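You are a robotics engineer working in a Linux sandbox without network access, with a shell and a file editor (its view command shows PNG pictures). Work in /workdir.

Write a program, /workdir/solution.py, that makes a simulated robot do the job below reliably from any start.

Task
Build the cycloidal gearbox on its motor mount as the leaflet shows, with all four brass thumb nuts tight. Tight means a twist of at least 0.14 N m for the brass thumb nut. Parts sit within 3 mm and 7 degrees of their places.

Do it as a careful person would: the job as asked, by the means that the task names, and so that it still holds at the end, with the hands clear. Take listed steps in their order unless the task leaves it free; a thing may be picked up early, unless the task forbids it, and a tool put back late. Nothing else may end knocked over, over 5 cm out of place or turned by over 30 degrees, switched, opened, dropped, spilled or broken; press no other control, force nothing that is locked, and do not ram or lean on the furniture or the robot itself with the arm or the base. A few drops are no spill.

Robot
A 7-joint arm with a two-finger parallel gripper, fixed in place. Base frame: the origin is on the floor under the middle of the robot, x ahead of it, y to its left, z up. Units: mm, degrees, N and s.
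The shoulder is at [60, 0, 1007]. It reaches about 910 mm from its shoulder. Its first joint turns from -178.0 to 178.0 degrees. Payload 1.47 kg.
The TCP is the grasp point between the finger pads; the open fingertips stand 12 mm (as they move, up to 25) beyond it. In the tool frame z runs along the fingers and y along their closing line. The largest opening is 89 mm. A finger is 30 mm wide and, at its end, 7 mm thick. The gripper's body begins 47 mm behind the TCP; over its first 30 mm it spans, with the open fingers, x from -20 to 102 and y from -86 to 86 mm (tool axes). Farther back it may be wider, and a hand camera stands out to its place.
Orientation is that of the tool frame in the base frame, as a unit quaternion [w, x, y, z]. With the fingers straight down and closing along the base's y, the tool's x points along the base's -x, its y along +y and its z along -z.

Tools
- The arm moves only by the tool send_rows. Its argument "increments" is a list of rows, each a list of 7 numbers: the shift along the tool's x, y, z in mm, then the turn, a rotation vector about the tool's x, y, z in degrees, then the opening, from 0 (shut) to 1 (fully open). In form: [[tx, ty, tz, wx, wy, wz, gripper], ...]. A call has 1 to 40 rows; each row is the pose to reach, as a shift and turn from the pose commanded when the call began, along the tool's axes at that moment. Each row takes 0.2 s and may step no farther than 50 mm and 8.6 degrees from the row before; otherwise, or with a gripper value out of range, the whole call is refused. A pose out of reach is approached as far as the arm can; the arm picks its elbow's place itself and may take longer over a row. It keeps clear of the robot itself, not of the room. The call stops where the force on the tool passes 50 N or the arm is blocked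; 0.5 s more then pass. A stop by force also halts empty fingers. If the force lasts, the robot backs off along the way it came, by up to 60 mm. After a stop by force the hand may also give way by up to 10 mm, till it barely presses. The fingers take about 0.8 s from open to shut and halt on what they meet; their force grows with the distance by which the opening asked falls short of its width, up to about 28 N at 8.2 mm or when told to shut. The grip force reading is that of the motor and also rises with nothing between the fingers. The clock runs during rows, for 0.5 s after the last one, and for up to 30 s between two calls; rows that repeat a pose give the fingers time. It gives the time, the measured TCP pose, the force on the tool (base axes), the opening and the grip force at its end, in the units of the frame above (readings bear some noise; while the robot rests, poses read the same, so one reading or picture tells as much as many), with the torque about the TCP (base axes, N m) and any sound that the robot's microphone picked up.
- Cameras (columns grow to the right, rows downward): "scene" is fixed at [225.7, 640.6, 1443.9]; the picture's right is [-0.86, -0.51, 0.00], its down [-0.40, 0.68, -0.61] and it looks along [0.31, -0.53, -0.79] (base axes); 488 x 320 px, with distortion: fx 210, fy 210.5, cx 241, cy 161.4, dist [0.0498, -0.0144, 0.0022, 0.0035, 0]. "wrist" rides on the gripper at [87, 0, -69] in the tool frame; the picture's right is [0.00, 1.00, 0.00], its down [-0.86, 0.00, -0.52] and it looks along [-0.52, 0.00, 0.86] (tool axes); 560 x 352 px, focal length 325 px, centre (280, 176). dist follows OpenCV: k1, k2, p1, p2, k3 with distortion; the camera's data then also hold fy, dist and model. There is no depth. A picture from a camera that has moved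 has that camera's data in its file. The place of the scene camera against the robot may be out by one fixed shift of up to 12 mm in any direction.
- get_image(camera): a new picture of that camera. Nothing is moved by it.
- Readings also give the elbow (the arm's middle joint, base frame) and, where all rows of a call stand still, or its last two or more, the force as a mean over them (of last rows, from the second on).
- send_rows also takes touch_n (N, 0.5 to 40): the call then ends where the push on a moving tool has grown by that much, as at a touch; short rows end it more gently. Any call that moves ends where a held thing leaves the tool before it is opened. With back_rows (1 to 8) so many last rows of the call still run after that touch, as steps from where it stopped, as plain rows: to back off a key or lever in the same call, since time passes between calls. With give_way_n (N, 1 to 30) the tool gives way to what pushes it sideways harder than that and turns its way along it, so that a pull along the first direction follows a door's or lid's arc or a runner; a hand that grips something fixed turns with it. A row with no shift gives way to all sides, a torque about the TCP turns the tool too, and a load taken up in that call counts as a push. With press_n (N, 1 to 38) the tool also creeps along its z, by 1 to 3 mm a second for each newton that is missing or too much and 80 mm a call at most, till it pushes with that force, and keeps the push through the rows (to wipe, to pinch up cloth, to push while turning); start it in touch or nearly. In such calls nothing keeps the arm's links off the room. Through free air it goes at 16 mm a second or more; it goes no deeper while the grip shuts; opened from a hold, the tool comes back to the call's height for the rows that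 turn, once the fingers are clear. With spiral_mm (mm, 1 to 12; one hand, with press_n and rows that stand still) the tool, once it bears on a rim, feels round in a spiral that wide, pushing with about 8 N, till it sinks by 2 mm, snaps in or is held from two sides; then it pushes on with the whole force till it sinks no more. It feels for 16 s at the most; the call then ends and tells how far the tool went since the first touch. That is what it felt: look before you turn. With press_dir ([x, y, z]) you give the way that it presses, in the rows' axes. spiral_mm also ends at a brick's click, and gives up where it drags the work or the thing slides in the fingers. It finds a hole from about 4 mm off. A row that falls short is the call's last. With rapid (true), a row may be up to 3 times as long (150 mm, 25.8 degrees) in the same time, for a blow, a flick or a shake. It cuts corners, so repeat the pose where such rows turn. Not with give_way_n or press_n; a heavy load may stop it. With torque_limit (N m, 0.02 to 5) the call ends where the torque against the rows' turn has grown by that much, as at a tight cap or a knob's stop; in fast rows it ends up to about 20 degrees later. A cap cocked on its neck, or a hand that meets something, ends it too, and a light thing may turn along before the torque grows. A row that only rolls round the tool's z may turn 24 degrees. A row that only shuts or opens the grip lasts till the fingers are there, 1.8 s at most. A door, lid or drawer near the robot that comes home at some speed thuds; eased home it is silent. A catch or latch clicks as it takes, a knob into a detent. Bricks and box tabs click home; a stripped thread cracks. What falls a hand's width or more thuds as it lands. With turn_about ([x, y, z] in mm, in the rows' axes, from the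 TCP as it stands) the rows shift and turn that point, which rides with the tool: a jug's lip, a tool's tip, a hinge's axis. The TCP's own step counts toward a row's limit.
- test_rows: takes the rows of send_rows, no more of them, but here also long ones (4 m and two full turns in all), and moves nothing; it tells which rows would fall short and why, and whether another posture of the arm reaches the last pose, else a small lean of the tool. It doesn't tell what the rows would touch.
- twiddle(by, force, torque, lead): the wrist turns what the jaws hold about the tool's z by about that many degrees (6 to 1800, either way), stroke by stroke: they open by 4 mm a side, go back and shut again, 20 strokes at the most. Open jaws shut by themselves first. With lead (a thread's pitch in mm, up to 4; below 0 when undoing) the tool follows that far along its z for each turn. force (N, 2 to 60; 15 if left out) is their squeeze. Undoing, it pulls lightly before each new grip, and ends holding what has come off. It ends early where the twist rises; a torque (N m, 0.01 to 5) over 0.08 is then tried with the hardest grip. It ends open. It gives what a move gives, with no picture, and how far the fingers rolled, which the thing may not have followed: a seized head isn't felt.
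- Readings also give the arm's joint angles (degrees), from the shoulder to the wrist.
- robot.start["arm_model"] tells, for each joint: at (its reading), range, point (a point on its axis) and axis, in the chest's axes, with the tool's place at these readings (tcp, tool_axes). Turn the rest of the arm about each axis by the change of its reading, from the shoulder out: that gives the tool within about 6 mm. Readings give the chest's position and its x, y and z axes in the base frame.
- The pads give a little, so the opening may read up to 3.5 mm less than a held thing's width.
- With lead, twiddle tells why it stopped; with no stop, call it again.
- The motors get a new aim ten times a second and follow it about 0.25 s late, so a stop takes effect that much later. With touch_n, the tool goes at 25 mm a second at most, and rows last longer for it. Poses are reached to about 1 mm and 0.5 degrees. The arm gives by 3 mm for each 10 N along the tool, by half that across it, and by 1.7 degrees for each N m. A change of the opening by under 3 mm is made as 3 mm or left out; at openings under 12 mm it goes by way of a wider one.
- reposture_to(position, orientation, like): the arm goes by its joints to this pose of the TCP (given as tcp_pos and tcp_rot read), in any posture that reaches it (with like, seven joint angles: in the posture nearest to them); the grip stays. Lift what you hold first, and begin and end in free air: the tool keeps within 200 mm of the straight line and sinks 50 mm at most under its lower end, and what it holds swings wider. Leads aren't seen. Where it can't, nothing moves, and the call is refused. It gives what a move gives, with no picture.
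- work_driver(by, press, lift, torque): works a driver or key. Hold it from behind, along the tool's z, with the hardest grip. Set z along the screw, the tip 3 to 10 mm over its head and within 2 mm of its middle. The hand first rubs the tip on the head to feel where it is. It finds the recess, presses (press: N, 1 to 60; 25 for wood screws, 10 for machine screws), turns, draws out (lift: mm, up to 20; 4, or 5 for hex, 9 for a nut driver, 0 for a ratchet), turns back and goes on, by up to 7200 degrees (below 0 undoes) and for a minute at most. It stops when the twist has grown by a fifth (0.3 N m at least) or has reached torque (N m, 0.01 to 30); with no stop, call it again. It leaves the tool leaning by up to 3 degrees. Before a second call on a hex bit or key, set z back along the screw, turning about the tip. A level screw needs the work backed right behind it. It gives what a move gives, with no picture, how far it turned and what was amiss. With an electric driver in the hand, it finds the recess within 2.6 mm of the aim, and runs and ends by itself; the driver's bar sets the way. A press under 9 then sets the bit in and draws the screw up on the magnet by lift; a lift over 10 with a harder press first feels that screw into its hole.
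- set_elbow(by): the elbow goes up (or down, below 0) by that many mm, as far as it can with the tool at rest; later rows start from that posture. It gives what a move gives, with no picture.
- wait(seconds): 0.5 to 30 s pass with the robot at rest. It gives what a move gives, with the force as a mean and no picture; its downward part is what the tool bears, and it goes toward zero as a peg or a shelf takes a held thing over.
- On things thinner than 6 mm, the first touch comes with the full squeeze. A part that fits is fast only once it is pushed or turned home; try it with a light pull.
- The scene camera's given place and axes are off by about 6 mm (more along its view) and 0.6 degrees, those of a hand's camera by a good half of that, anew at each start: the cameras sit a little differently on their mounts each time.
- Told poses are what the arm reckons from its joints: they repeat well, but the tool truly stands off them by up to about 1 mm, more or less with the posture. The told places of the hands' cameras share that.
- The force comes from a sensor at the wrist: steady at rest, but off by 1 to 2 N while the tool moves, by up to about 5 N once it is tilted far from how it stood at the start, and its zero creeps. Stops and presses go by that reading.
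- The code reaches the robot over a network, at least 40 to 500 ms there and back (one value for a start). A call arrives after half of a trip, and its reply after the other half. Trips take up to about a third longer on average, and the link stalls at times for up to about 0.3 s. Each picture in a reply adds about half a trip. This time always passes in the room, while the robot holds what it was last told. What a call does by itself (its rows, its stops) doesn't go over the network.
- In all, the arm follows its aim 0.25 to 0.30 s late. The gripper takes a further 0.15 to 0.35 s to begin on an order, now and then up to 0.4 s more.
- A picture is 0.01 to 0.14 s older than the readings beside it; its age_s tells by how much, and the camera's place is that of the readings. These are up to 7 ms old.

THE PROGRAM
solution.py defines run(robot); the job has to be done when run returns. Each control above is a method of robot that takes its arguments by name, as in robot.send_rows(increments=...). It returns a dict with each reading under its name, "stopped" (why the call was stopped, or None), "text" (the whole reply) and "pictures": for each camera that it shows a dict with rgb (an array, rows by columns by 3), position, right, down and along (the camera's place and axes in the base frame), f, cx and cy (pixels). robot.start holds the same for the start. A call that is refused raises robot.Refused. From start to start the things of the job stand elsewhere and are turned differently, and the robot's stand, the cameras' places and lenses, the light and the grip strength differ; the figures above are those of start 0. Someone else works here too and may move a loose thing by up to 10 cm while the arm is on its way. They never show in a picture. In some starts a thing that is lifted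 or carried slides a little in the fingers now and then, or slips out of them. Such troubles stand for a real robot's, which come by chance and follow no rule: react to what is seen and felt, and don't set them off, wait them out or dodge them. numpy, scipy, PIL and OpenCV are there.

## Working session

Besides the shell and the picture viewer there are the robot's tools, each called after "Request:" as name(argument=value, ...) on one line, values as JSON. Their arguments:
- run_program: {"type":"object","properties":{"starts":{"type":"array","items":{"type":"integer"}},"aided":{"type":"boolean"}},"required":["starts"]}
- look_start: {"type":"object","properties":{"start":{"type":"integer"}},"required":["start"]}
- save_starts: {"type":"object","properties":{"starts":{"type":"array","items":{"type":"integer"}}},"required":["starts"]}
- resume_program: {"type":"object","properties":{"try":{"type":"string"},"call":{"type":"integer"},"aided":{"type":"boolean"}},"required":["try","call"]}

Start 0 reads:
time_s: 0.0
tcp_pos: [91.0, 455.0, 1057.8]
tcp_rot: [0.0, 0.0, 1.0, 0.0]
contact_force: [0.0, 0.0, 0.0]
moment: [0.0, 0.0, 0.0]
width: 88.8
finger_force: 0.1
joint angles: [84.8, -4.6, 1.2, 107.1, 0.1, 77.5, -94.0]
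elbow: [61.1, 28.8, 1303.0]
chest position: [0.1, -0.1, 1007.2]
chest axes: [[1.0, 0.0, 0.0], [0.0, 1.0, 0.0], [0.0, 0.0, 1.0]]
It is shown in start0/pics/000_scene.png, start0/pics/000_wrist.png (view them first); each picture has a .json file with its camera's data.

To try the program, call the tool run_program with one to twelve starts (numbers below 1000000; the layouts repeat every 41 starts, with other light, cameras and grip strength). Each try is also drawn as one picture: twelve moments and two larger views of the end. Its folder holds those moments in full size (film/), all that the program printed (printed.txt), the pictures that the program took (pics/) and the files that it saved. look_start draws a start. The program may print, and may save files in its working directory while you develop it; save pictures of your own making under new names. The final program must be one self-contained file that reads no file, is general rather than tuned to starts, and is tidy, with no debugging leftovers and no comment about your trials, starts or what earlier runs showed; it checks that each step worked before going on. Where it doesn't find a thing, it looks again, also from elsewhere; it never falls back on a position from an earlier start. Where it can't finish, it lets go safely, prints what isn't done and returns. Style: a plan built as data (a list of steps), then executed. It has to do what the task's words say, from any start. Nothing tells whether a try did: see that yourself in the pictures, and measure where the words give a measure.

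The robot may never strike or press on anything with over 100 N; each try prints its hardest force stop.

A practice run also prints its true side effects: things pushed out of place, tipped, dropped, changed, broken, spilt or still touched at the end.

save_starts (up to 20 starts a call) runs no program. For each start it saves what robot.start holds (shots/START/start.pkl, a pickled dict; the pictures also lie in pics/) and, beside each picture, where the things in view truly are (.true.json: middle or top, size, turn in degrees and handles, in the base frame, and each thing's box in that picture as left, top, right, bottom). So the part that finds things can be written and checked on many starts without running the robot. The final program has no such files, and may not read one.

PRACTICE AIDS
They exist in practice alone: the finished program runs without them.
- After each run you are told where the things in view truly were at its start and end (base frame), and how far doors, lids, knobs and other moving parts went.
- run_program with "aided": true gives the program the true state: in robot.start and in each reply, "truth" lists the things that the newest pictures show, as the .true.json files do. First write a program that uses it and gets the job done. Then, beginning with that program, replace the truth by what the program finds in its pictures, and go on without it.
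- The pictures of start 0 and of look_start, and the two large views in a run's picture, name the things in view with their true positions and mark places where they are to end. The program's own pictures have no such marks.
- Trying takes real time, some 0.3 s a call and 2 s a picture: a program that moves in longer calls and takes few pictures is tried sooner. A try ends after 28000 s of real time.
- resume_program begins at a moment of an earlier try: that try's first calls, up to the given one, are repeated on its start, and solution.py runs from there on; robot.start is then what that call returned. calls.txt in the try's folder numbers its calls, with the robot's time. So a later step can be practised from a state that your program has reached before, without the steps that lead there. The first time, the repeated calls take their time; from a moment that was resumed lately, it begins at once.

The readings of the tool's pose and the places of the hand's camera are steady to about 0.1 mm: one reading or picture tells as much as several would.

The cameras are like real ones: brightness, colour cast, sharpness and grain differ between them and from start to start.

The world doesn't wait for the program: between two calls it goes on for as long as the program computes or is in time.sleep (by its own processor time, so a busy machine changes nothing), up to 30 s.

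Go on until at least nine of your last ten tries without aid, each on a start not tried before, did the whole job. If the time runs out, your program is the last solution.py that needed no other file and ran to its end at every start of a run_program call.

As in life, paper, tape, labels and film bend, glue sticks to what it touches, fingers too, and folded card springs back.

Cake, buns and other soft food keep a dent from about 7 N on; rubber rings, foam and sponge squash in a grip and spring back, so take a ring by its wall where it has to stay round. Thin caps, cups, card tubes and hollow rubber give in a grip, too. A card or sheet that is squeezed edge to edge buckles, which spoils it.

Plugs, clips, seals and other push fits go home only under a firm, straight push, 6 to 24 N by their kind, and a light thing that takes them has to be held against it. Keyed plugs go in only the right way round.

```bash
cd /workdir && ls -laR . | head -50 && cat start0/pics/*.json; nproc; free -g; python3 -V
```

```text
.:
total 16
drwxr-xr-x  4 agent agent 4096 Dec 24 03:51 .
drwxr-xr-x 22 root  root  4096 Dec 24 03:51 ..
drwxr-xr-x  2 agent agent 4096 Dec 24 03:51 pics
drwxr-xr-x  3 agent agent 4096 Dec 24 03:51 start0

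./pics:
total 8
drwxr-xr-x 2 agent agent 4096 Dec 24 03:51 .
drwxr-xr-x 4 agent agent 4096 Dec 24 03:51 ..

./start0:
total 12
drwxr-xr-x 3 agent agent 4096 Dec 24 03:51 .
drwxr-xr-x 4 agent agent 4096 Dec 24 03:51 ..
drwxr-xr-x 2 agent agent 4096 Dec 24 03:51 pics

./start0/pics:
total 520
drwxr-xr-x 2 agent agent   4096 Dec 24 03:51 .
drwxr-xr-x 3 agent agent   4096 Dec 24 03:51 ..
-rw-r--r-- 1 agent agent    271 Jan  1  1970 000_scene.json
-rw-r--r-- 1 agent agent 223309 Jan  1  1970 000_scene.png
-rw-r--r-- 1 agent agent    191 Jan  1  1970 000_wrist.json
-rw-r--r-- 1 agent agent 288203 Jan  1  1970 000_wrist.png
{"position": [225.7, 640.6, 1443.9], "right": [-0.859, -0.5119, 0.0], "down": [-0.404, 0.678, -0.614], "along": [0.3143, -0.5275, -0.7893], "f": 210.0, "cx": 241.0, "cy": 161.4, "fy": 210.5, "dist": [0.0498, -0.0144, 0.0022, 0.0035, 0], "model": "radial", "age_s": 0.038}{"position": [4.7, 454.6, 1127.6], "right": [-0.0004, 1.0, 0.0002], "down": [0.8562, 0.0002, 0.5167], "along": [0.5167, 0.0003, -0.8562], "f": 324.8, "cx": 280.0, "cy": 176.0, "age_s": 0.035}2
               total        used        free      shared  buff/cache   available
Mem:               3           0           3           0           0           3
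Swap:              0           0           0
Python 3.13.15
```

View /workdir/start0/pics/000_scene.png

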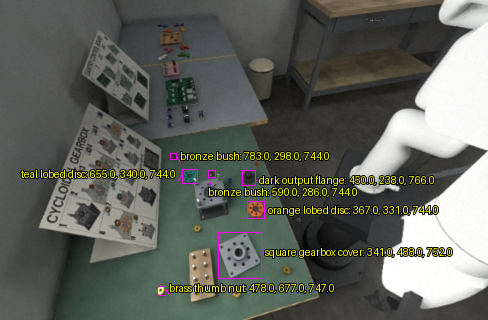

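View /workdir/start0/pics/000_wrist.png

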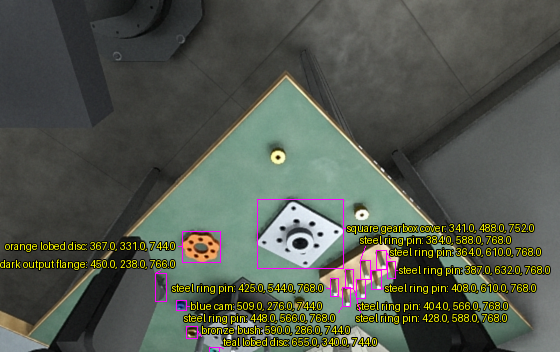

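Request:
save_starts(starts=[0,1,2,3,4,5,6,7,8,9,10,11,12,13,14,15,16,17,18,19])

```text
shots/0: start.pkl, pics/000_scene.true.json, pics/000_wrist.true.json
shots/1: start.pkl, pics/000_scene.true.json, pics/000_wrist.true.json
shots/2: start.pkl, pics/000_scene.true.json, pics/000_wrist.true.json
shots/3: start.pkl, pics/000_scene.true.json, pics/000_wrist.true.json
shots/4: start.pkl, pics/000_scene.true.json, pics/000_wrist.true.json
shots/5: start.pkl, pics/000_scene.true.json, pics/000_wrist.true.json
shots/6: start.pkl, pics/000_scene.true.json, pics/000_wrist.true.json
shots/7: start.pkl, pics/000_scene.true.json, pics/000_wrist.true.json
shots/8: start.pkl, pics/000_scene.true.json, pics/000_wrist.true.json
shots/9: start.pkl, pics/000_scene.true.json, pics/000_wrist.true.json
shots/10: start.pkl, pics/000_scene.true.json, pics/000_wrist.true.json
shots/11: start.pkl, pics/000_scene.true.json, pics/000_wrist.true.json
shots/12: start.pkl, pics/000_scene.true.json, pics/000_wrist.true.json
shots/13: start.pkl, pics/000_scene.true.json, pics/000_wrist.true.json
shots/14: start.pkl, pics/000_scene.true.json, pics/000_wrist.true.json
shots/15: start.pkl, pics/000_scene.true.json, pics/000_wrist.true.json
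shots/16: start.pkl, pics/000_scene.true.json, pics/000_wrist.true.json
shots/17: start.pkl, pics/000_scene.true.json, pics/000_wrist.true.json
shots/18: start.pkl, pics/000_scene.true.json, pics/000_wrist.true.json
shots/19: start.pkl, pics/000_scene.true.json, pics/000_wrist.true.json
```

Request:
look_start(start=0)

```text
time_s: 0.0
tcp_pos: [91.0, 455.0, 1057.8]
tcp_rot: [0.0, 0.0, 1.0, 0.0]
contact_force: [0.0, 0.0, 0.0]
moment: [0.0, 0.0, 0.0]
width: 88.8
finger_force: 0.1
joint angles: [84.8, -4.6, 1.2, 107.1, 0.1, 77.5, -94.0]
elbow: [61.1, 28.8, 1303.0]
chest position: [0.1, -0.1, 1007.2]
chest axes: [[1.0, 0.0, 0.0], [0.0, 1.0, 0.0], [0.0, 0.0, 1.0]]
pictures: runs/002_start0/pics/000_scene.png, runs/002_start0/pics/000_wrist.png
```

```bash
cd /workdir && ls -R shots/0 runs; cat shots/0/pics/000_scene.true.json; echo; cat shots/0/pics/000_wrist.true.json; python3 -c "
import pickle
d=pickle.load(open('shots/0/start.pkl','rb'))
for k,v in d.items():
    if k=='pictures':
        for c,p in v.items():
            print(c,{a:(b.shape if a=='rgb' else b) for a,b in p.items()})
    else: print(k,repr(v))
"; pip list 2>/dev/null
```

```text
runs:
002_start0

runs/002_start0:
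pics

runs/002_start0/pics:
000_scene.json
000_scene.png
000_wrist.json
000_wrist.png

shots/0:
pics
start.pkl

shots/0/pics:
000_scene.json
000_scene.png
000_scene.true.json
000_wrist.json
000_wrist.png
000_wrist.true.json
{"time_s": 0.0, "things": [{"name": "bronze bush", "centre": [783.0, 298.0, 744.0], "size": [24.0, 24.0, 9.0], "yaw": 36.0, "tilt": 0, "foot_top_z": [740.0, 749.0], "box": [170, 153, 176, 159]}, {"name": "orange lobed disc", "centre": [367.0, 331.0, 744.0], "size": [57.0, 58.0, 9.0], "yaw": 175.0, "tilt": 0, "foot_top_z": [740.0, 749.0], "box": [247, 201, 264, 218]}, {"name": "blue cam", "centre": [509.0, 276.0, 744.0], "size": [16.0, 16.0, 9.0], "yaw": 24.0, "tilt": 0, "foot_top_z": [740.0, 749.0]}, {"name": "bronze bush", "centre": [590.0, 286.0, 744.0], "size": [24.0, 24.0, 9.0], "yaw": 125.0, "tilt": 0, "foot_top_z": [740.0, 749.0], "box": [208, 170, 215, 177]}, {"name": "teal lobed disc", "centre": [655.0, 340.0, 744.0], "size": [57.0, 58.0, 9.0], "yaw": 115.0, "tilt": 0, "foot_top_z": [740.0, 749.0], "box": [182, 169, 197, 183]}, {"name": "steel ring pin", "centre": [364.0, 610.0, 768.0], "size": [8.0, 8.0, 46.0], "yaw": -47.0, "tilt": 0, "foot_top_z": [745.0, 791.0]}, {"name": "steel ring pin", "centre": [384.0, 588.0, 768.0], "size": [8.0, 8.0, 46.0], "yaw": -47.0, "tilt": 0, "foot_top_z": [745.0, 791.0]}, {"name": "steel ring pin", "centre": [404.0, 566.0, 768.0], "size": [8.0, 8.0, 46.0], "yaw": -47.0, "tilt": 0, "foot_top_z": [745.0, 791.0]}, {"name": "steel ring pin", "centre": [425.0, 544.0, 768.0], "size": [8.0, 8.0, 46.0], "yaw": -47.0, "tilt": 0, "foot_top_z": [745.0, 791.0]}, {"name": "steel ring pin", "centre": [387.0, 632.0, 768.0], "size": [8.0, 8.0, 46.0], "yaw": -47.0, "tilt": 0, "foot_top_z": [745.0, 791.0]}, {"name": "steel ring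 pin", "centre": [408.0, 610.0, 768.0], "size": [8.0, 8.0, 46.0], "yaw": -47.0, "tilt": 0, "foot_top_z": [745.0, 791.0]}, {"name": "steel ring pin", "centre": [428.0, 588.0, 768.0], "size": [8.0, 8.0, 46.0], "yaw": -47.0, "tilt": 0, "foot_top_z": [745.0, 791.0]}, {"name": "steel ring pin", "centre": [448.0, 566.0, 768.0], "size": [8.0, 8.0, 46.0], "yaw": -47.0, "tilt": 0, "foot_top_z": [745.0, 791.0]}, {"name": "dark output flange", "centre": [450.0, 238.0, 766.0], "size": [50.0, 50.0, 52.0], "yaw": -44.0, "tilt": 0, "foot_top_z": [740.0, 792.0], "box": [242, 170, 255, 185]}, {"name": "square gearbox cover", "centre": [341.0, 488.0, 752.0], "size": [100.0, 100.0, 24.0], "yaw": -34.0, "tilt": 0, "foot_top_z": [740.0, 764.0], "box": [218, 232, 261, 278]}, {"name": "brass thumb nut", "centre": [478.0, 677.0, 747.0], "size": [20.0, 20.0, 14.0], "yaw": -33.0, "tilt": 0, "foot_top_z": [740.0, 754.0], "box": [157, 286, 165, 295]}]}
{"time_s": 0.0, "things": [{"name": "bronze bush", "centre": [783.0, 298.0, 744.0], "size": [24.0, 24.0, 9.0], "yaw": 36.0, "tilt": 0, "foot_top_z": [740.0, 749.0]}, {"name": "orange lobed disc", "centre": [367.0, 331.0, 744.0], "size": [57.0, 58.0, 9.0], "yaw": 175.0, "tilt": 0, "foot_top_z": [740.0, 749.0], "box": [182, 231, 220, 262]}, {"name": "blue cam", "centre": [509.0, 276.0, 744.0], "size": [16.0, 16.0, 9.0], "yaw": 24.0, "tilt": 0, "foot_top_z": [740.0, 749.0], "box": [176, 300, 186, 310]}, {"name": "bronze bush", "centre": [590.0, 286.0, 744.0], "size": [24.0, 24.0, 9.0], "yaw": 125.0, "tilt": 0, "foot_top_z": [740.0, 749.0], "box": [186, 326, 197, 338]}, {"name": "teal lobed disc", "centre": [655.0, 340.0, 744.0], "size": [57.0, 58.0, 9.0], "yaw": 115.0, "tilt": 0, "foot_top_z": [740.0, 749.0], "box": [209, 347, 219, 352]}, {"name": "steel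 ring pin", "centre": [364.0, 610.0, 768.0], "size": [8.0, 8.0, 46.0], "yaw": -47.0, "tilt": 0, "foot_top_z": [745.0, 791.0], "box": [376, 250, 386, 269]}, {"name": "steel ring pin", "centre": [384.0, 588.0, 768.0], "size": [8.0, 8.0, 46.0], "yaw": -47.0, "tilt": 0, "foot_top_z": [745.0, 791.0], "box": [360, 260, 370, 279]}, {"name": "steel ring pin", "centre": [404.0, 566.0, 768.0], "size": [8.0, 8.0, 46.0], "yaw": -47.0, "tilt": 0, "foot_top_z": [745.0, 791.0], "box": [345, 269, 353, 288]}, {"name": "steel ring pin", "centre": [425.0, 544.0, 768.0], "size": [8.0, 8.0, 46.0], "yaw": -47.0, "tilt": 0, "foot_top_z": [745.0, 791.0], "box": [330, 278, 338, 296]}, {"name": "steel ring pin", "centre": [387.0, 632.0, 768.0], "size": [8.0, 8.0, 46.0], "yaw": -47.0, "tilt": 0, "foot_top_z": [745.0, 791.0], "box": [387, 261, 395, 278]}, {"name": "steel ring pin", "centre": [408.0, 610.0, 768.0], "size": [8.0, 8.0, 46.0], "yaw": -47.0, "tilt": 0, "foot_top_z": [745.0, 791.0], "box": [371, 270, 381, 289]}, {"name": "steel ring pin", "centre": [428.0, 588.0, 768.0], "size": [8.0, 8.0, 46.0], "yaw": -47.0, "tilt": 0, "foot_top_z": [745.0, 791.0], "box": [356, 279, 365, 298]}, {"name": "steel ring pin", "centre": [448.0, 566.0, 768.0], "size": [8.0, 8.0, 46.0], "yaw": -47.0, "tilt": 0, "foot_top_z": [745.0, 791.0], "box": [342, 287, 350, 306]}, {"name": "dark output flange", "centre": [450.0, 238.0, 766.0], "size": [50.0, 50.0, 52.0], "yaw": -44.0, "tilt": 0, "foot_top_z": [740.0, 792.0], "box": [155, 273, 166, 301]}, {"name": "square gearbox cover", "centre": [341.0, 488.0, 752.0], "size": [100.0, 100.0, 24.0], "yaw": -34.0, "tilt": 0, "foot_top_z": [740.0, 764.0], "box": [257, 199, 343, 268]}, {"name": "brass thumb nut", "centre": [478.0, 677.0, 747.0], "size": [20.0, 20.0, 14.0], "yaw":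 -33.0, "tilt": 0, "foot_top_z": [740.0, 754.0]}]}stopped None
text 'time_s: 0.0\ntcp_pos: [91.0, 455.0, 1057.8]\ntcp_rot: [0.0, 0.0, 1.0, 0.0]\ncontact_force: [0.0, 0.0, 0.0]\nmoment: [0.0, 0.0, 0.0]\nwidth: 88.8\nfinger_force: 0.1\njoint angles: [84.8, -4.6, 1.2, 107.1, 0.1, 77.5, -94.0]\nelbow: [61.1, 28.8, 1303.0]\nchest position: [0.1, -0.1, 1007.2]\nchest axes: [[1.0, 0.0, 0.0], [0.0, 1.0, 0.0], [0.0, 0.0, 1.0]]'
time_s 0.0
tcp_pos [91.0, 455.0, 1057.8]
tcp_rot [0.0, 0.0, 1.0, 0.0]
contact_force [0.0, 0.0, 0.0]
moment [0.0, 0.0, 0.0]
width 88.8
finger_force 0.1
joint angles [84.8, -4.6, 1.2, 107.1, 0.1, 77.5, -94.0]
elbow [61.1, 28.8, 1303.0]
chest position [0.1, -0.1, 1007.2]
chest axes [[1.0, 0.0, 0.0], [0.0, 1.0, 0.0], [0.0, 0.0, 1.0]]
scene {'position': array([ 225.7,  640.6, 1443.9]), 'right': array([-0.859 , -0.5119,  0.    ]), 'down': array([-0.404,  0.678, -0.614]), 'along': array([ 0.3143, -0.5275, -0.7893]), 'f': 210.0, 'cx': 241.0, 'cy': 161.4, 'fy': 210.5, 'dist': array([ 0.0498, -0.0144,  0.0022,  0.0035,  0.    ]), 'model': 'radial', 'age_s': 0.038, 'rgb': (320, 488, 3)}
wrist {'position': array([   4.7,  454.6, 1127.6]), 'right': array([-4.e-04,  1.e+00,  2.e-04]), 'down': array([8.562e-01, 2.000e-04, 5.167e-01]), 'along': array([ 5.167e-01,  3.000e-04, -8.562e-01]), 'f': 324.8, 'cx': 280.0, 'cy': 176.0, 'age_s': 0.035, 'rgb': (352, 560, 3)}
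arm_model {'at': [84.8, -4.55, 1.25, 107.06, 0.1, 77.53, -93.97], 'range': [[-175.0, 175.0], [-116.0, 118.0], [-175.0, 175.0], [-3.0, 181.0], [-175.0, 175.0], [-95.0, 178.0], [-175.0, 175.0]], 'point': [[60.0, 0.0, 0.0], [60.0, 0.0, 0.0], [57.9, -23.2, 292.1], [61.5, 29.0, 296.2], [85.7, 379.4, 297.7], [85.7, 379.4, 297.7], [91.0, 455.1, 200.7]], 'axis': [[0.0, 0.0, 1.0], [-0.9959, 0.0906, 0.0], [-0.0072, -0.0791, 0.9968], [-0.9976, 0.069, -0.0017], [0.0677, 0.9739, -0.2165], [-0.9976, 0.0693, -0.0001], [0.0001, -0.0006, -1.0]], 'slides': [False, False, False, False, False, False, False], 'tcp': [91.0, 455.0, 50.9], 'tool_axes': [[-1.0, 0.0001, -0.0001], [0.0001, 1.0, -0.0006], [0.0001, -0.0006, -1.0]]}
```

Request:
save_starts(starts=[20,21,22,23,24,25,26,27,28,29,30,31,32,33,34,35,36,37,38,39])

```text
shots/20: start.pkl, pics/000_scene.true.json, pics/000_wrist.true.json
shots/21: start.pkl, pics/000_scene.true.json, pics/000_wrist.true.json
shots/22: start.pkl, pics/000_scene.true.json, pics/000_wrist.true.json
shots/23: start.pkl, pics/000_scene.true.json, pics/000_wrist.true.json
shots/24: start.pkl, pics/000_scene.true.json, pics/000_wrist.true.json
shots/25: start.pkl, pics/000_scene.true.json, pics/000_wrist.true.json
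shots/26: start.pkl, pics/000_scene.true.json, pics/000_wrist.true.json
shots/27: start.pkl, pics/000_scene.true.json, pics/000_wrist.true.json
shots/28: start.pkl, pics/000_scene.true.json, pics/000_wrist.true.json
shots/29: start.pkl, pics/000_scene.true.json, pics/000_wrist.true.json
shots/30: start.pkl, pics/000_scene.true.json, pics/000_wrist.true.json
shots/31: start.pkl, pics/000_scene.true.json, pics/000_wrist.true.json
shots/32: start.pkl, pics/000_scene.true.json, pics/000_wrist.true.json
shots/33: start.pkl, pics/000_scene.true.json, pics/000_wrist.true.json
shots/34: start.pkl, pics/000_scene.true.json, pics/000_wrist.true.json
shots/35: start.pkl, pics/000_scene.true.json, pics/000_wrist.true.json
shots/36: start.pkl, pics/000_scene.true.json, pics/000_wrist.true.json
shots/37: start.pkl, pics/000_scene.true.json, pics/000_wrist.true.json
shots/38: start.pkl, pics/000_scene.true.json, pics/000_wrist.true.json
shots/39: start.pkl, pics/000_scene.true.json, pics/000_wrist.true.json
```

```bash
cd /workdir && python3 -c "
import numpy, scipy, cv2, PIL
print(numpy.__version__, scipy.__version__, cv2.__version__, PIL.__version__)
import importlib
for m in ['torch','sklearn','matplotlib','numba','jax','mujoco','skimage']:
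    try:
        importlib.import_module(m); print(m,'ok')
    except Exception as e: print(m,'no')
"; which gcc g++ cc
python3 - <<'E'
import pickle, numpy as np, cv2, json
ims=[]
for s in range(12):
    d=pickle.load(open(f'shots/{s}/start.pkl','rb'))
    ims.append(d['pictures']['scene']['rgb'])
m=np.vstack([np.hstack(ims[i*3:i*3+3]) for i in range(4)])
cv2.imwrite('pics/m_scene.png',m[:,:,::-1])
ims=[]
for s in range(12):
    d=pickle.load(open(f'shots/{s}/start.pkl','rb'))
    ims.append(d['pictures']['wrist']['rgb'])
m=np.vstack([np.hstack(ims[i*3:i*3+3]) for i in range(4)])
cv2.imwrite('pics/m_wrist.png',m[:,:,::-1])
for s in range(40):
    d=pickle.load(open(f'shots/{s}/start.pkl','rb'))
    p=d['pictures']['scene']
    print(s,d['tcp_pos'],d['tcp_rot'],d['chest position'],p['position'],p['along'],p['f'],d['pictures']['wrist']['f'], d['joint angles'])
E
```

```text
2.3.5 1.16.1 4.12.0 12.3.0
torch no
sklearn no
matplotlib no
numba no
jax no
mujoco ok
skimage no
0 [91.0, 455.0, 1057.8] [0.0, 0.0, 1.0, 0.0] [0.1, -0.1, 1007.2] [ 225.7  640.6 1443.9] [ 0.3143 -0.5275 -0.7893] 210.0 324.8 [84.8, -4.6, 1.2, 107.1, 0.1, 77.5, -94.0]
1 [384.6, 76.4, 1062.8] [0.0, 0.001, 1.0, -0.001] [-0.1, -0.1, 1006.8] [ 219.2  639.  1283.9] [-0.0443 -0.6162 -0.7863] 166.4 324.8 [67.2, -39.5, -38.3, 126.7, -23.3, 86.5, -142.6]
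2 [277.9, -375.1, 1072.4] [0.0, 0.0, 1.0, 0.0] [-0.1, 0.0, 1006.9] [ 220.8  484.8 1288.6] [ 0.0474 -0.8511 -0.5228] 207.7 324.8 [-59.9, -8.8, 0.1, 109.2, 0.0, 79.7, 120.1]
3 [476.9, 218.1, 1060.7] [0.0, 0.0, 1.0, 0.0] [0.0, 0.1, 1007.1] [ 398.5 -640.  1443.3] [-0.0881  0.5635 -0.8214] 184.5 324.8 [28.0, -1.8, -0.4, 103.5, 0.0, 78.3, -152.4]
4 [302.0, 389.7, 1076.8] [0.0, -0.001, 1.0, 0.0] [0.1, 0.2, 1006.9] [ 401.4  640.  1283.3] [ 0.0745 -0.5614 -0.8242] 201.2 324.8 [57.1, -3.9, 1.0, 103.3, 0.0, 80.6, -122.0]
5 [454.8, 85.1, 1039.9] [0.0, 0.001, 1.0, 0.001] [-0.2, 0.1, 1007.1] [  53.9  492.5 1442.2] [ 0.2154 -0.4161 -0.8834] 206.8 324.8 [53.9, -18.6, -36.2, 119.8, -11.1, 75.6, -157.9]
6 [373.2, 123.3, 1023.1] [0.0, 0.0, 1.0, 0.0] [-0.1, 0.1, 1007.0] [ 225.3  639.8 1444.4] [ 0.2924 -0.5751 -0.7641] 236.9 324.8 [71.9, -37.8, -38.8, 132.7, -23.0, 79.3, -136.1]
7 [443.1, 20.1, 1114.4] [0.0, 0.0, 1.0, 0.0] [-0.0, 0.0, 1007.0] [ 395.9  491.7 1442.7] [-0.2266 -0.4623 -0.8573] 185.0 324.8 [81.1, -39.0, -52.3, 108.7, -30.1, 96.7, -147.9]
8 [156.0, 479.2, 1024.6] [0.0, -0.001, 1.0, -0.001] [0.0, -0.0, 1007.1] [ 395.7  642.  1442.5] [-0.2398 -0.4453 -0.8627] 227.3 324.8 [78.0, 2.0, 0.7, 105.0, 0.0, 73.0, -101.3]
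9 [138.8, 331.8, 1079.0] [0.0, 0.0, 1.0, 0.0] [0.0, 0.1, 1007.1] [ 396.6  493.  1441.9] [-0.1871 -0.3916 -0.9009] 234.5 324.8 [76.5, -26.7, 0.1, 124.0, 0.0, 82.7, -103.4]
10 [208.6, 441.9, 1121.1] [0.0, -0.001, 1.0, 0.0] [0.2, 0.2, 1007.0] [ 214.7 -484.3 1451.3] [-0.2957  0.8777 -0.3772] 165.5 324.8 [71.0, -1.4, 0.4, 93.2, 0.0, 88.2, -108.7]
11 [113.8, 355.8, 1078.9] [0.0, 0.0, 1.0, 0.0] [0.1, -0.0, 1006.9] [  54.   646.6 1441. ] [ 0.2268 -0.19   -0.9552] 186.2 324.8 [80.8, -23.0, 0.4, 121.1, 0.2, 81.9, -98.8]
12 [371.0, 128.0, 1066.9] [0.001, -0.002, 1.0, 0.0] [0.0, -0.0, 1007.1] [ 406.6 -491.2 1444. ] [ 0.3724  0.4927 -0.7865] 177.9 324.8 [66.6, -34.8, -32.5, 126.2, -18.0, 84.4, -139.3]
13 [379.8, 94.6, 1114.7] [0.0, 0.0, 1.0, -0.001] [0.0, 0.1, 1007.1] [ 407.3  636.8 1288.5] [ 0.4111 -0.7384 -0.5345] 220.9 324.8 [81.4, -42.2, -40.9, 116.6, -26.3, 97.1, -134.7]
14 [448.0, 65.4, 1073.5] [0.0, 0.0, 1.0, 0.0] [0.3, -0.2, 1007.0] [  63.4  645.2 1287.3] [ 0.7544 -0.2719 -0.5975] 192.8 324.8 [86.0, -38.0, -55.2, 114.6, -30.4, 89.5, -142.3]
15 [161.6, 397.1, 1083.3] [0.0, 0.0, 1.0, 0.0] [0.0, -0.1, 1007.0] [ 398.9  645.6 1440.7] [-0.0646 -0.2495 -0.9662] 186.6 324.8 [75.3, -13.3, 0.3, 111.8, 0.1, 81.5, -104.4]
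16 [291.6, -422.4, 1038.9] [0.0, 0.0, 1.0, 0.0] [-0.0, -0.0, 1007.0] [ 214.1  639.4 1444.9] [-0.3288 -0.595  -0.7334] 188.3 324.8 [-61.2, 0.4, -0.1, 104.6, 0.0, 74.9, 118.7]
17 [118.0, 337.8, 1037.2] [0.0, 0.001, 1.0, 0.0] [0.1, -0.0, 1007.0] [  52.1  493.  1441.7] [ 0.1147 -0.3889 -0.9141] 201.0 324.8 [79.9, -26.6, 0.3, 130.8, 0.1, 75.8, -99.8]
18 [464.3, -194.0, 1083.2] [0.0, 0.0, 1.0, 0.0] [0.1, 0.0, 1007.0] [ 395.8  487.4 1446.1] [-0.2352 -0.708  -0.6659] 190.4 324.8 [-33.7, -5.9, 7.6, 104.4, 0.8, 81.5, 153.7]
19 [402.1, 87.9, 1129.0] [0.0, 0.0, 1.0, 0.0] [-0.2, 0.0, 1007.0] [  56.   489.9 1444.6] [ 0.3386 -0.5669 -0.751 ] 222.7 324.8 [85.5, -40.3, -45.1, 110.8, -27.6, 99.0, -136.6]
20 [452.4, -80.8, 1040.7] [0.0, 0.0, 1.0, 0.0] [-0.0, -0.1, 1007.1] [  64.   502.2 1447.3] [ 0.7883  0.1229 -0.6028] 165.5 324.8 [-40.4, -17.0, 25.1, 120.4, 7.4, 75.1, 161.9]
21 [274.2, 408.8, 1042.5] [0.0, 0.0, 1.0, 0.0] [-0.1, 0.0, 1007.0] [ 405.7  640.9 1443.7] [ 0.3191 -0.5068 -0.8008] 177.8 324.8 [62.1, -3.5, 0.3, 108.4, 0.0, 75.1, -117.7]
22 [390.9, 18.8, 1125.3] [0.0, 0.001, 1.0, 0.001] [-0.0, -0.3, 1007.0] [  63.5 -640.9 1290.7] [ 0.7551  0.5124 -0.4091] 204.7 324.8 [85.1, -52.9, -44.2, 113.4, -35.4, 106.5, -136.7]
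23 [443.0, 66.1, 1036.5] [0.0, 0.0, 1.0, 0.0] [-0.1, -0.0, 1007.3] [  50.8 -632.5 1294.5] [ 0.0454  0.9798 -0.1948] 208.6 324.8 [85.9, -40.9, -56.8, 121.1, -33.3, 85.2, -140.1]
24 [187.9, 317.3, 1050.4] [0.0, 0.001, 1.0, 0.0] [0.0, -0.0, 1006.9] [ 395.1  492.8 1282.3] [-0.2702 -0.4007 -0.8755] 185.4 324.8 [64.7, -26.8, 2.7, 128.7, 1.2, 78.1, -113.1]
25 [132.3, 355.0, 1111.7] [0.0, 0.0, 1.0, 0.0] [0.1, -0.2, 1006.8] [ 221.5  640.4 1443. ] [ 0.0825 -0.5392 -0.8381] 243.9 324.8 [77.5, -21.7, 0.8, 114.6, 0.3, 87.1, -101.8]
26 [452.2, 278.5, 1090.0] [0.0, -0.001, 1.0, 0.0] [-0.0, 0.1, 1007.2] [ 226.2  499.9 1441.2] [ 0.3474 -0.006  -0.9377] 228.1 324.8 [33.2, 0.7, 2.2, 96.0, -0.1, 83.4, -144.7]
27 [-17.1, 479.6, 1058.7] [0.0, 0.0, 1.0, 0.0] [0.0, 0.1, 1007.0] [ 395.6  493.9 1441.8] [-0.2427 -0.3391 -0.9089] 183.0 324.8 [98.8, 1.2, 0.3, 100.4, 0.0, 78.3, -80.9]
28 [72.9, 357.4, 1029.3] [0.0, 0.0, 1.0, 0.0] [0.2, -0.1, 1006.9] [ 225.4  647.  1441.2] [ 0.2977 -0.166  -0.9401] 196.9 324.8 [87.4, -23.5, 0.5, 129.6, 0.2, 73.9, -92.2]
29 [369.8, 129.8, 1086.6] [0.0, 0.0, 1.0, 0.0] [-0.1, -0.0, 1006.9] [  61.2 -639.  1289.4] [ 0.6235  0.6164 -0.4808] 187.6 324.8 [68.9, -34.8, -32.8, 122.6, -18.0, 87.9, -138.3]
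30 [93.8, 367.4, 1045.7] [0.0, 0.0, 1.0, 0.001] [0.2, -0.0, 1007.1] [ 394.9  640.  1284.1] [-0.2831 -0.5602 -0.7785] 189.0 324.8 [83.7, -21.5, 0.8, 125.3, 0.3, 76.1, -95.6]
31 [459.4, 271.5, 1095.4] [0.0, 0.0, 1.0, 0.0] [0.0, -0.1, 1007.1] [  61.4  641.4 1287.2] [ 0.6379 -0.4822 -0.6004] 219.9 324.8 [32.0, 1.1, 2.3, 94.5, -0.1, 84.3, -145.8]
32 [296.4, -341.0, 1110.0] [0.0, -0.001, 1.0, 0.0] [0.0, -0.1, 1007.0] [ 228.9  638.9 1447.2] [ 0.4983 -0.622  -0.604 ] 231.7 324.8 [-51.4, -11.8, -3.4, 105.9, -0.7, 85.8, 125.3]
33 [373.4, 118.1, 1083.3] [0.0, 0.0, 1.0, 0.0] [-0.0, -0.2, 1006.9] [ 217.6  495.  1441. ] [-0.1344 -0.281  -0.9503] 196.1 324.8 [69.6, -36.2, -34.6, 123.2, -19.6, 88.0, -138.8]
34 [435.1, 50.5, 1121.7] [0.0, 0.0, 1.0, 0.0] [0.1, -0.1, 1007.0] [ 230.3  643.6 1444.9] [ 0.5781 -0.3621 -0.7313] 215.1 324.8 [83.4, -37.9, -50.6, 108.3, -28.6, 97.0, -144.2]
35 [423.2, -26.6, 1057.5] [0.0, 0.0, 1.0, 0.0] [0.1, -0.1, 1006.9] [ 393.4  489.3 1285.2] [-0.3679 -0.5967 -0.7131] 186.7 324.8 [74.0, -48.8, -52.3, 121.2, -36.6, 93.0, -148.7]
36 [227.3, 326.7, 1086.6] [0.0, 0.0, 1.0, 0.0] [0.1, 0.1, 1006.9] [ 397.8  495.8 1440.8] [-0.1195 -0.2351 -0.9646] 210.8 324.8 [62.3, -21.5, 0.5, 118.6, 0.2, 82.9, -117.3]
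37 [49.7, 390.9, 1084.4] [0.0, 0.0, 1.0, -0.001] [-0.2, 0.1, 1007.0] [ 395.3  493.7 1442. ] [-0.2605 -0.3532 -0.8986] 197.5 324.8 [91.1, -16.9, 0.3, 114.9, 0.1, 82.0, -88.6]
38 [421.0, 61.0, 1049.0] [0.0, 0.0, 1.0, 0.001] [-0.1, -0.1, 1007.0] [ 399.6  494.9 1440.9] [-0.0192 -0.2849 -0.9584] 168.6 324.8 [83.0, -44.6, -51.8, 122.8, -33.5, 88.7, -138.3]
39 [90.5, 361.3, 1104.1] [0.0, 0.0, 1.0, 0.0] [-0.1, -0.0, 1006.9] [  58.2  500.  1442.2] [ 0.46   -0.0047 -0.8879] 169.7 324.8 [84.4, -21.9, 0.6, 116.1, 0.2, 85.8, -95.0]which: no gcc in (/usr/local/sbin:/usr/local/bin:/usr/sbin:/usr/bin:/sbin:/bin)
which: no g++ in (/usr/local/sbin:/usr/local/bin:/usr/sbin:/usr/bin:/sbin:/bin)
which: no cc in (/usr/local/sbin:/usr/local/bin:/usr/sbin:/usr/bin:/sbin:/bin)
```

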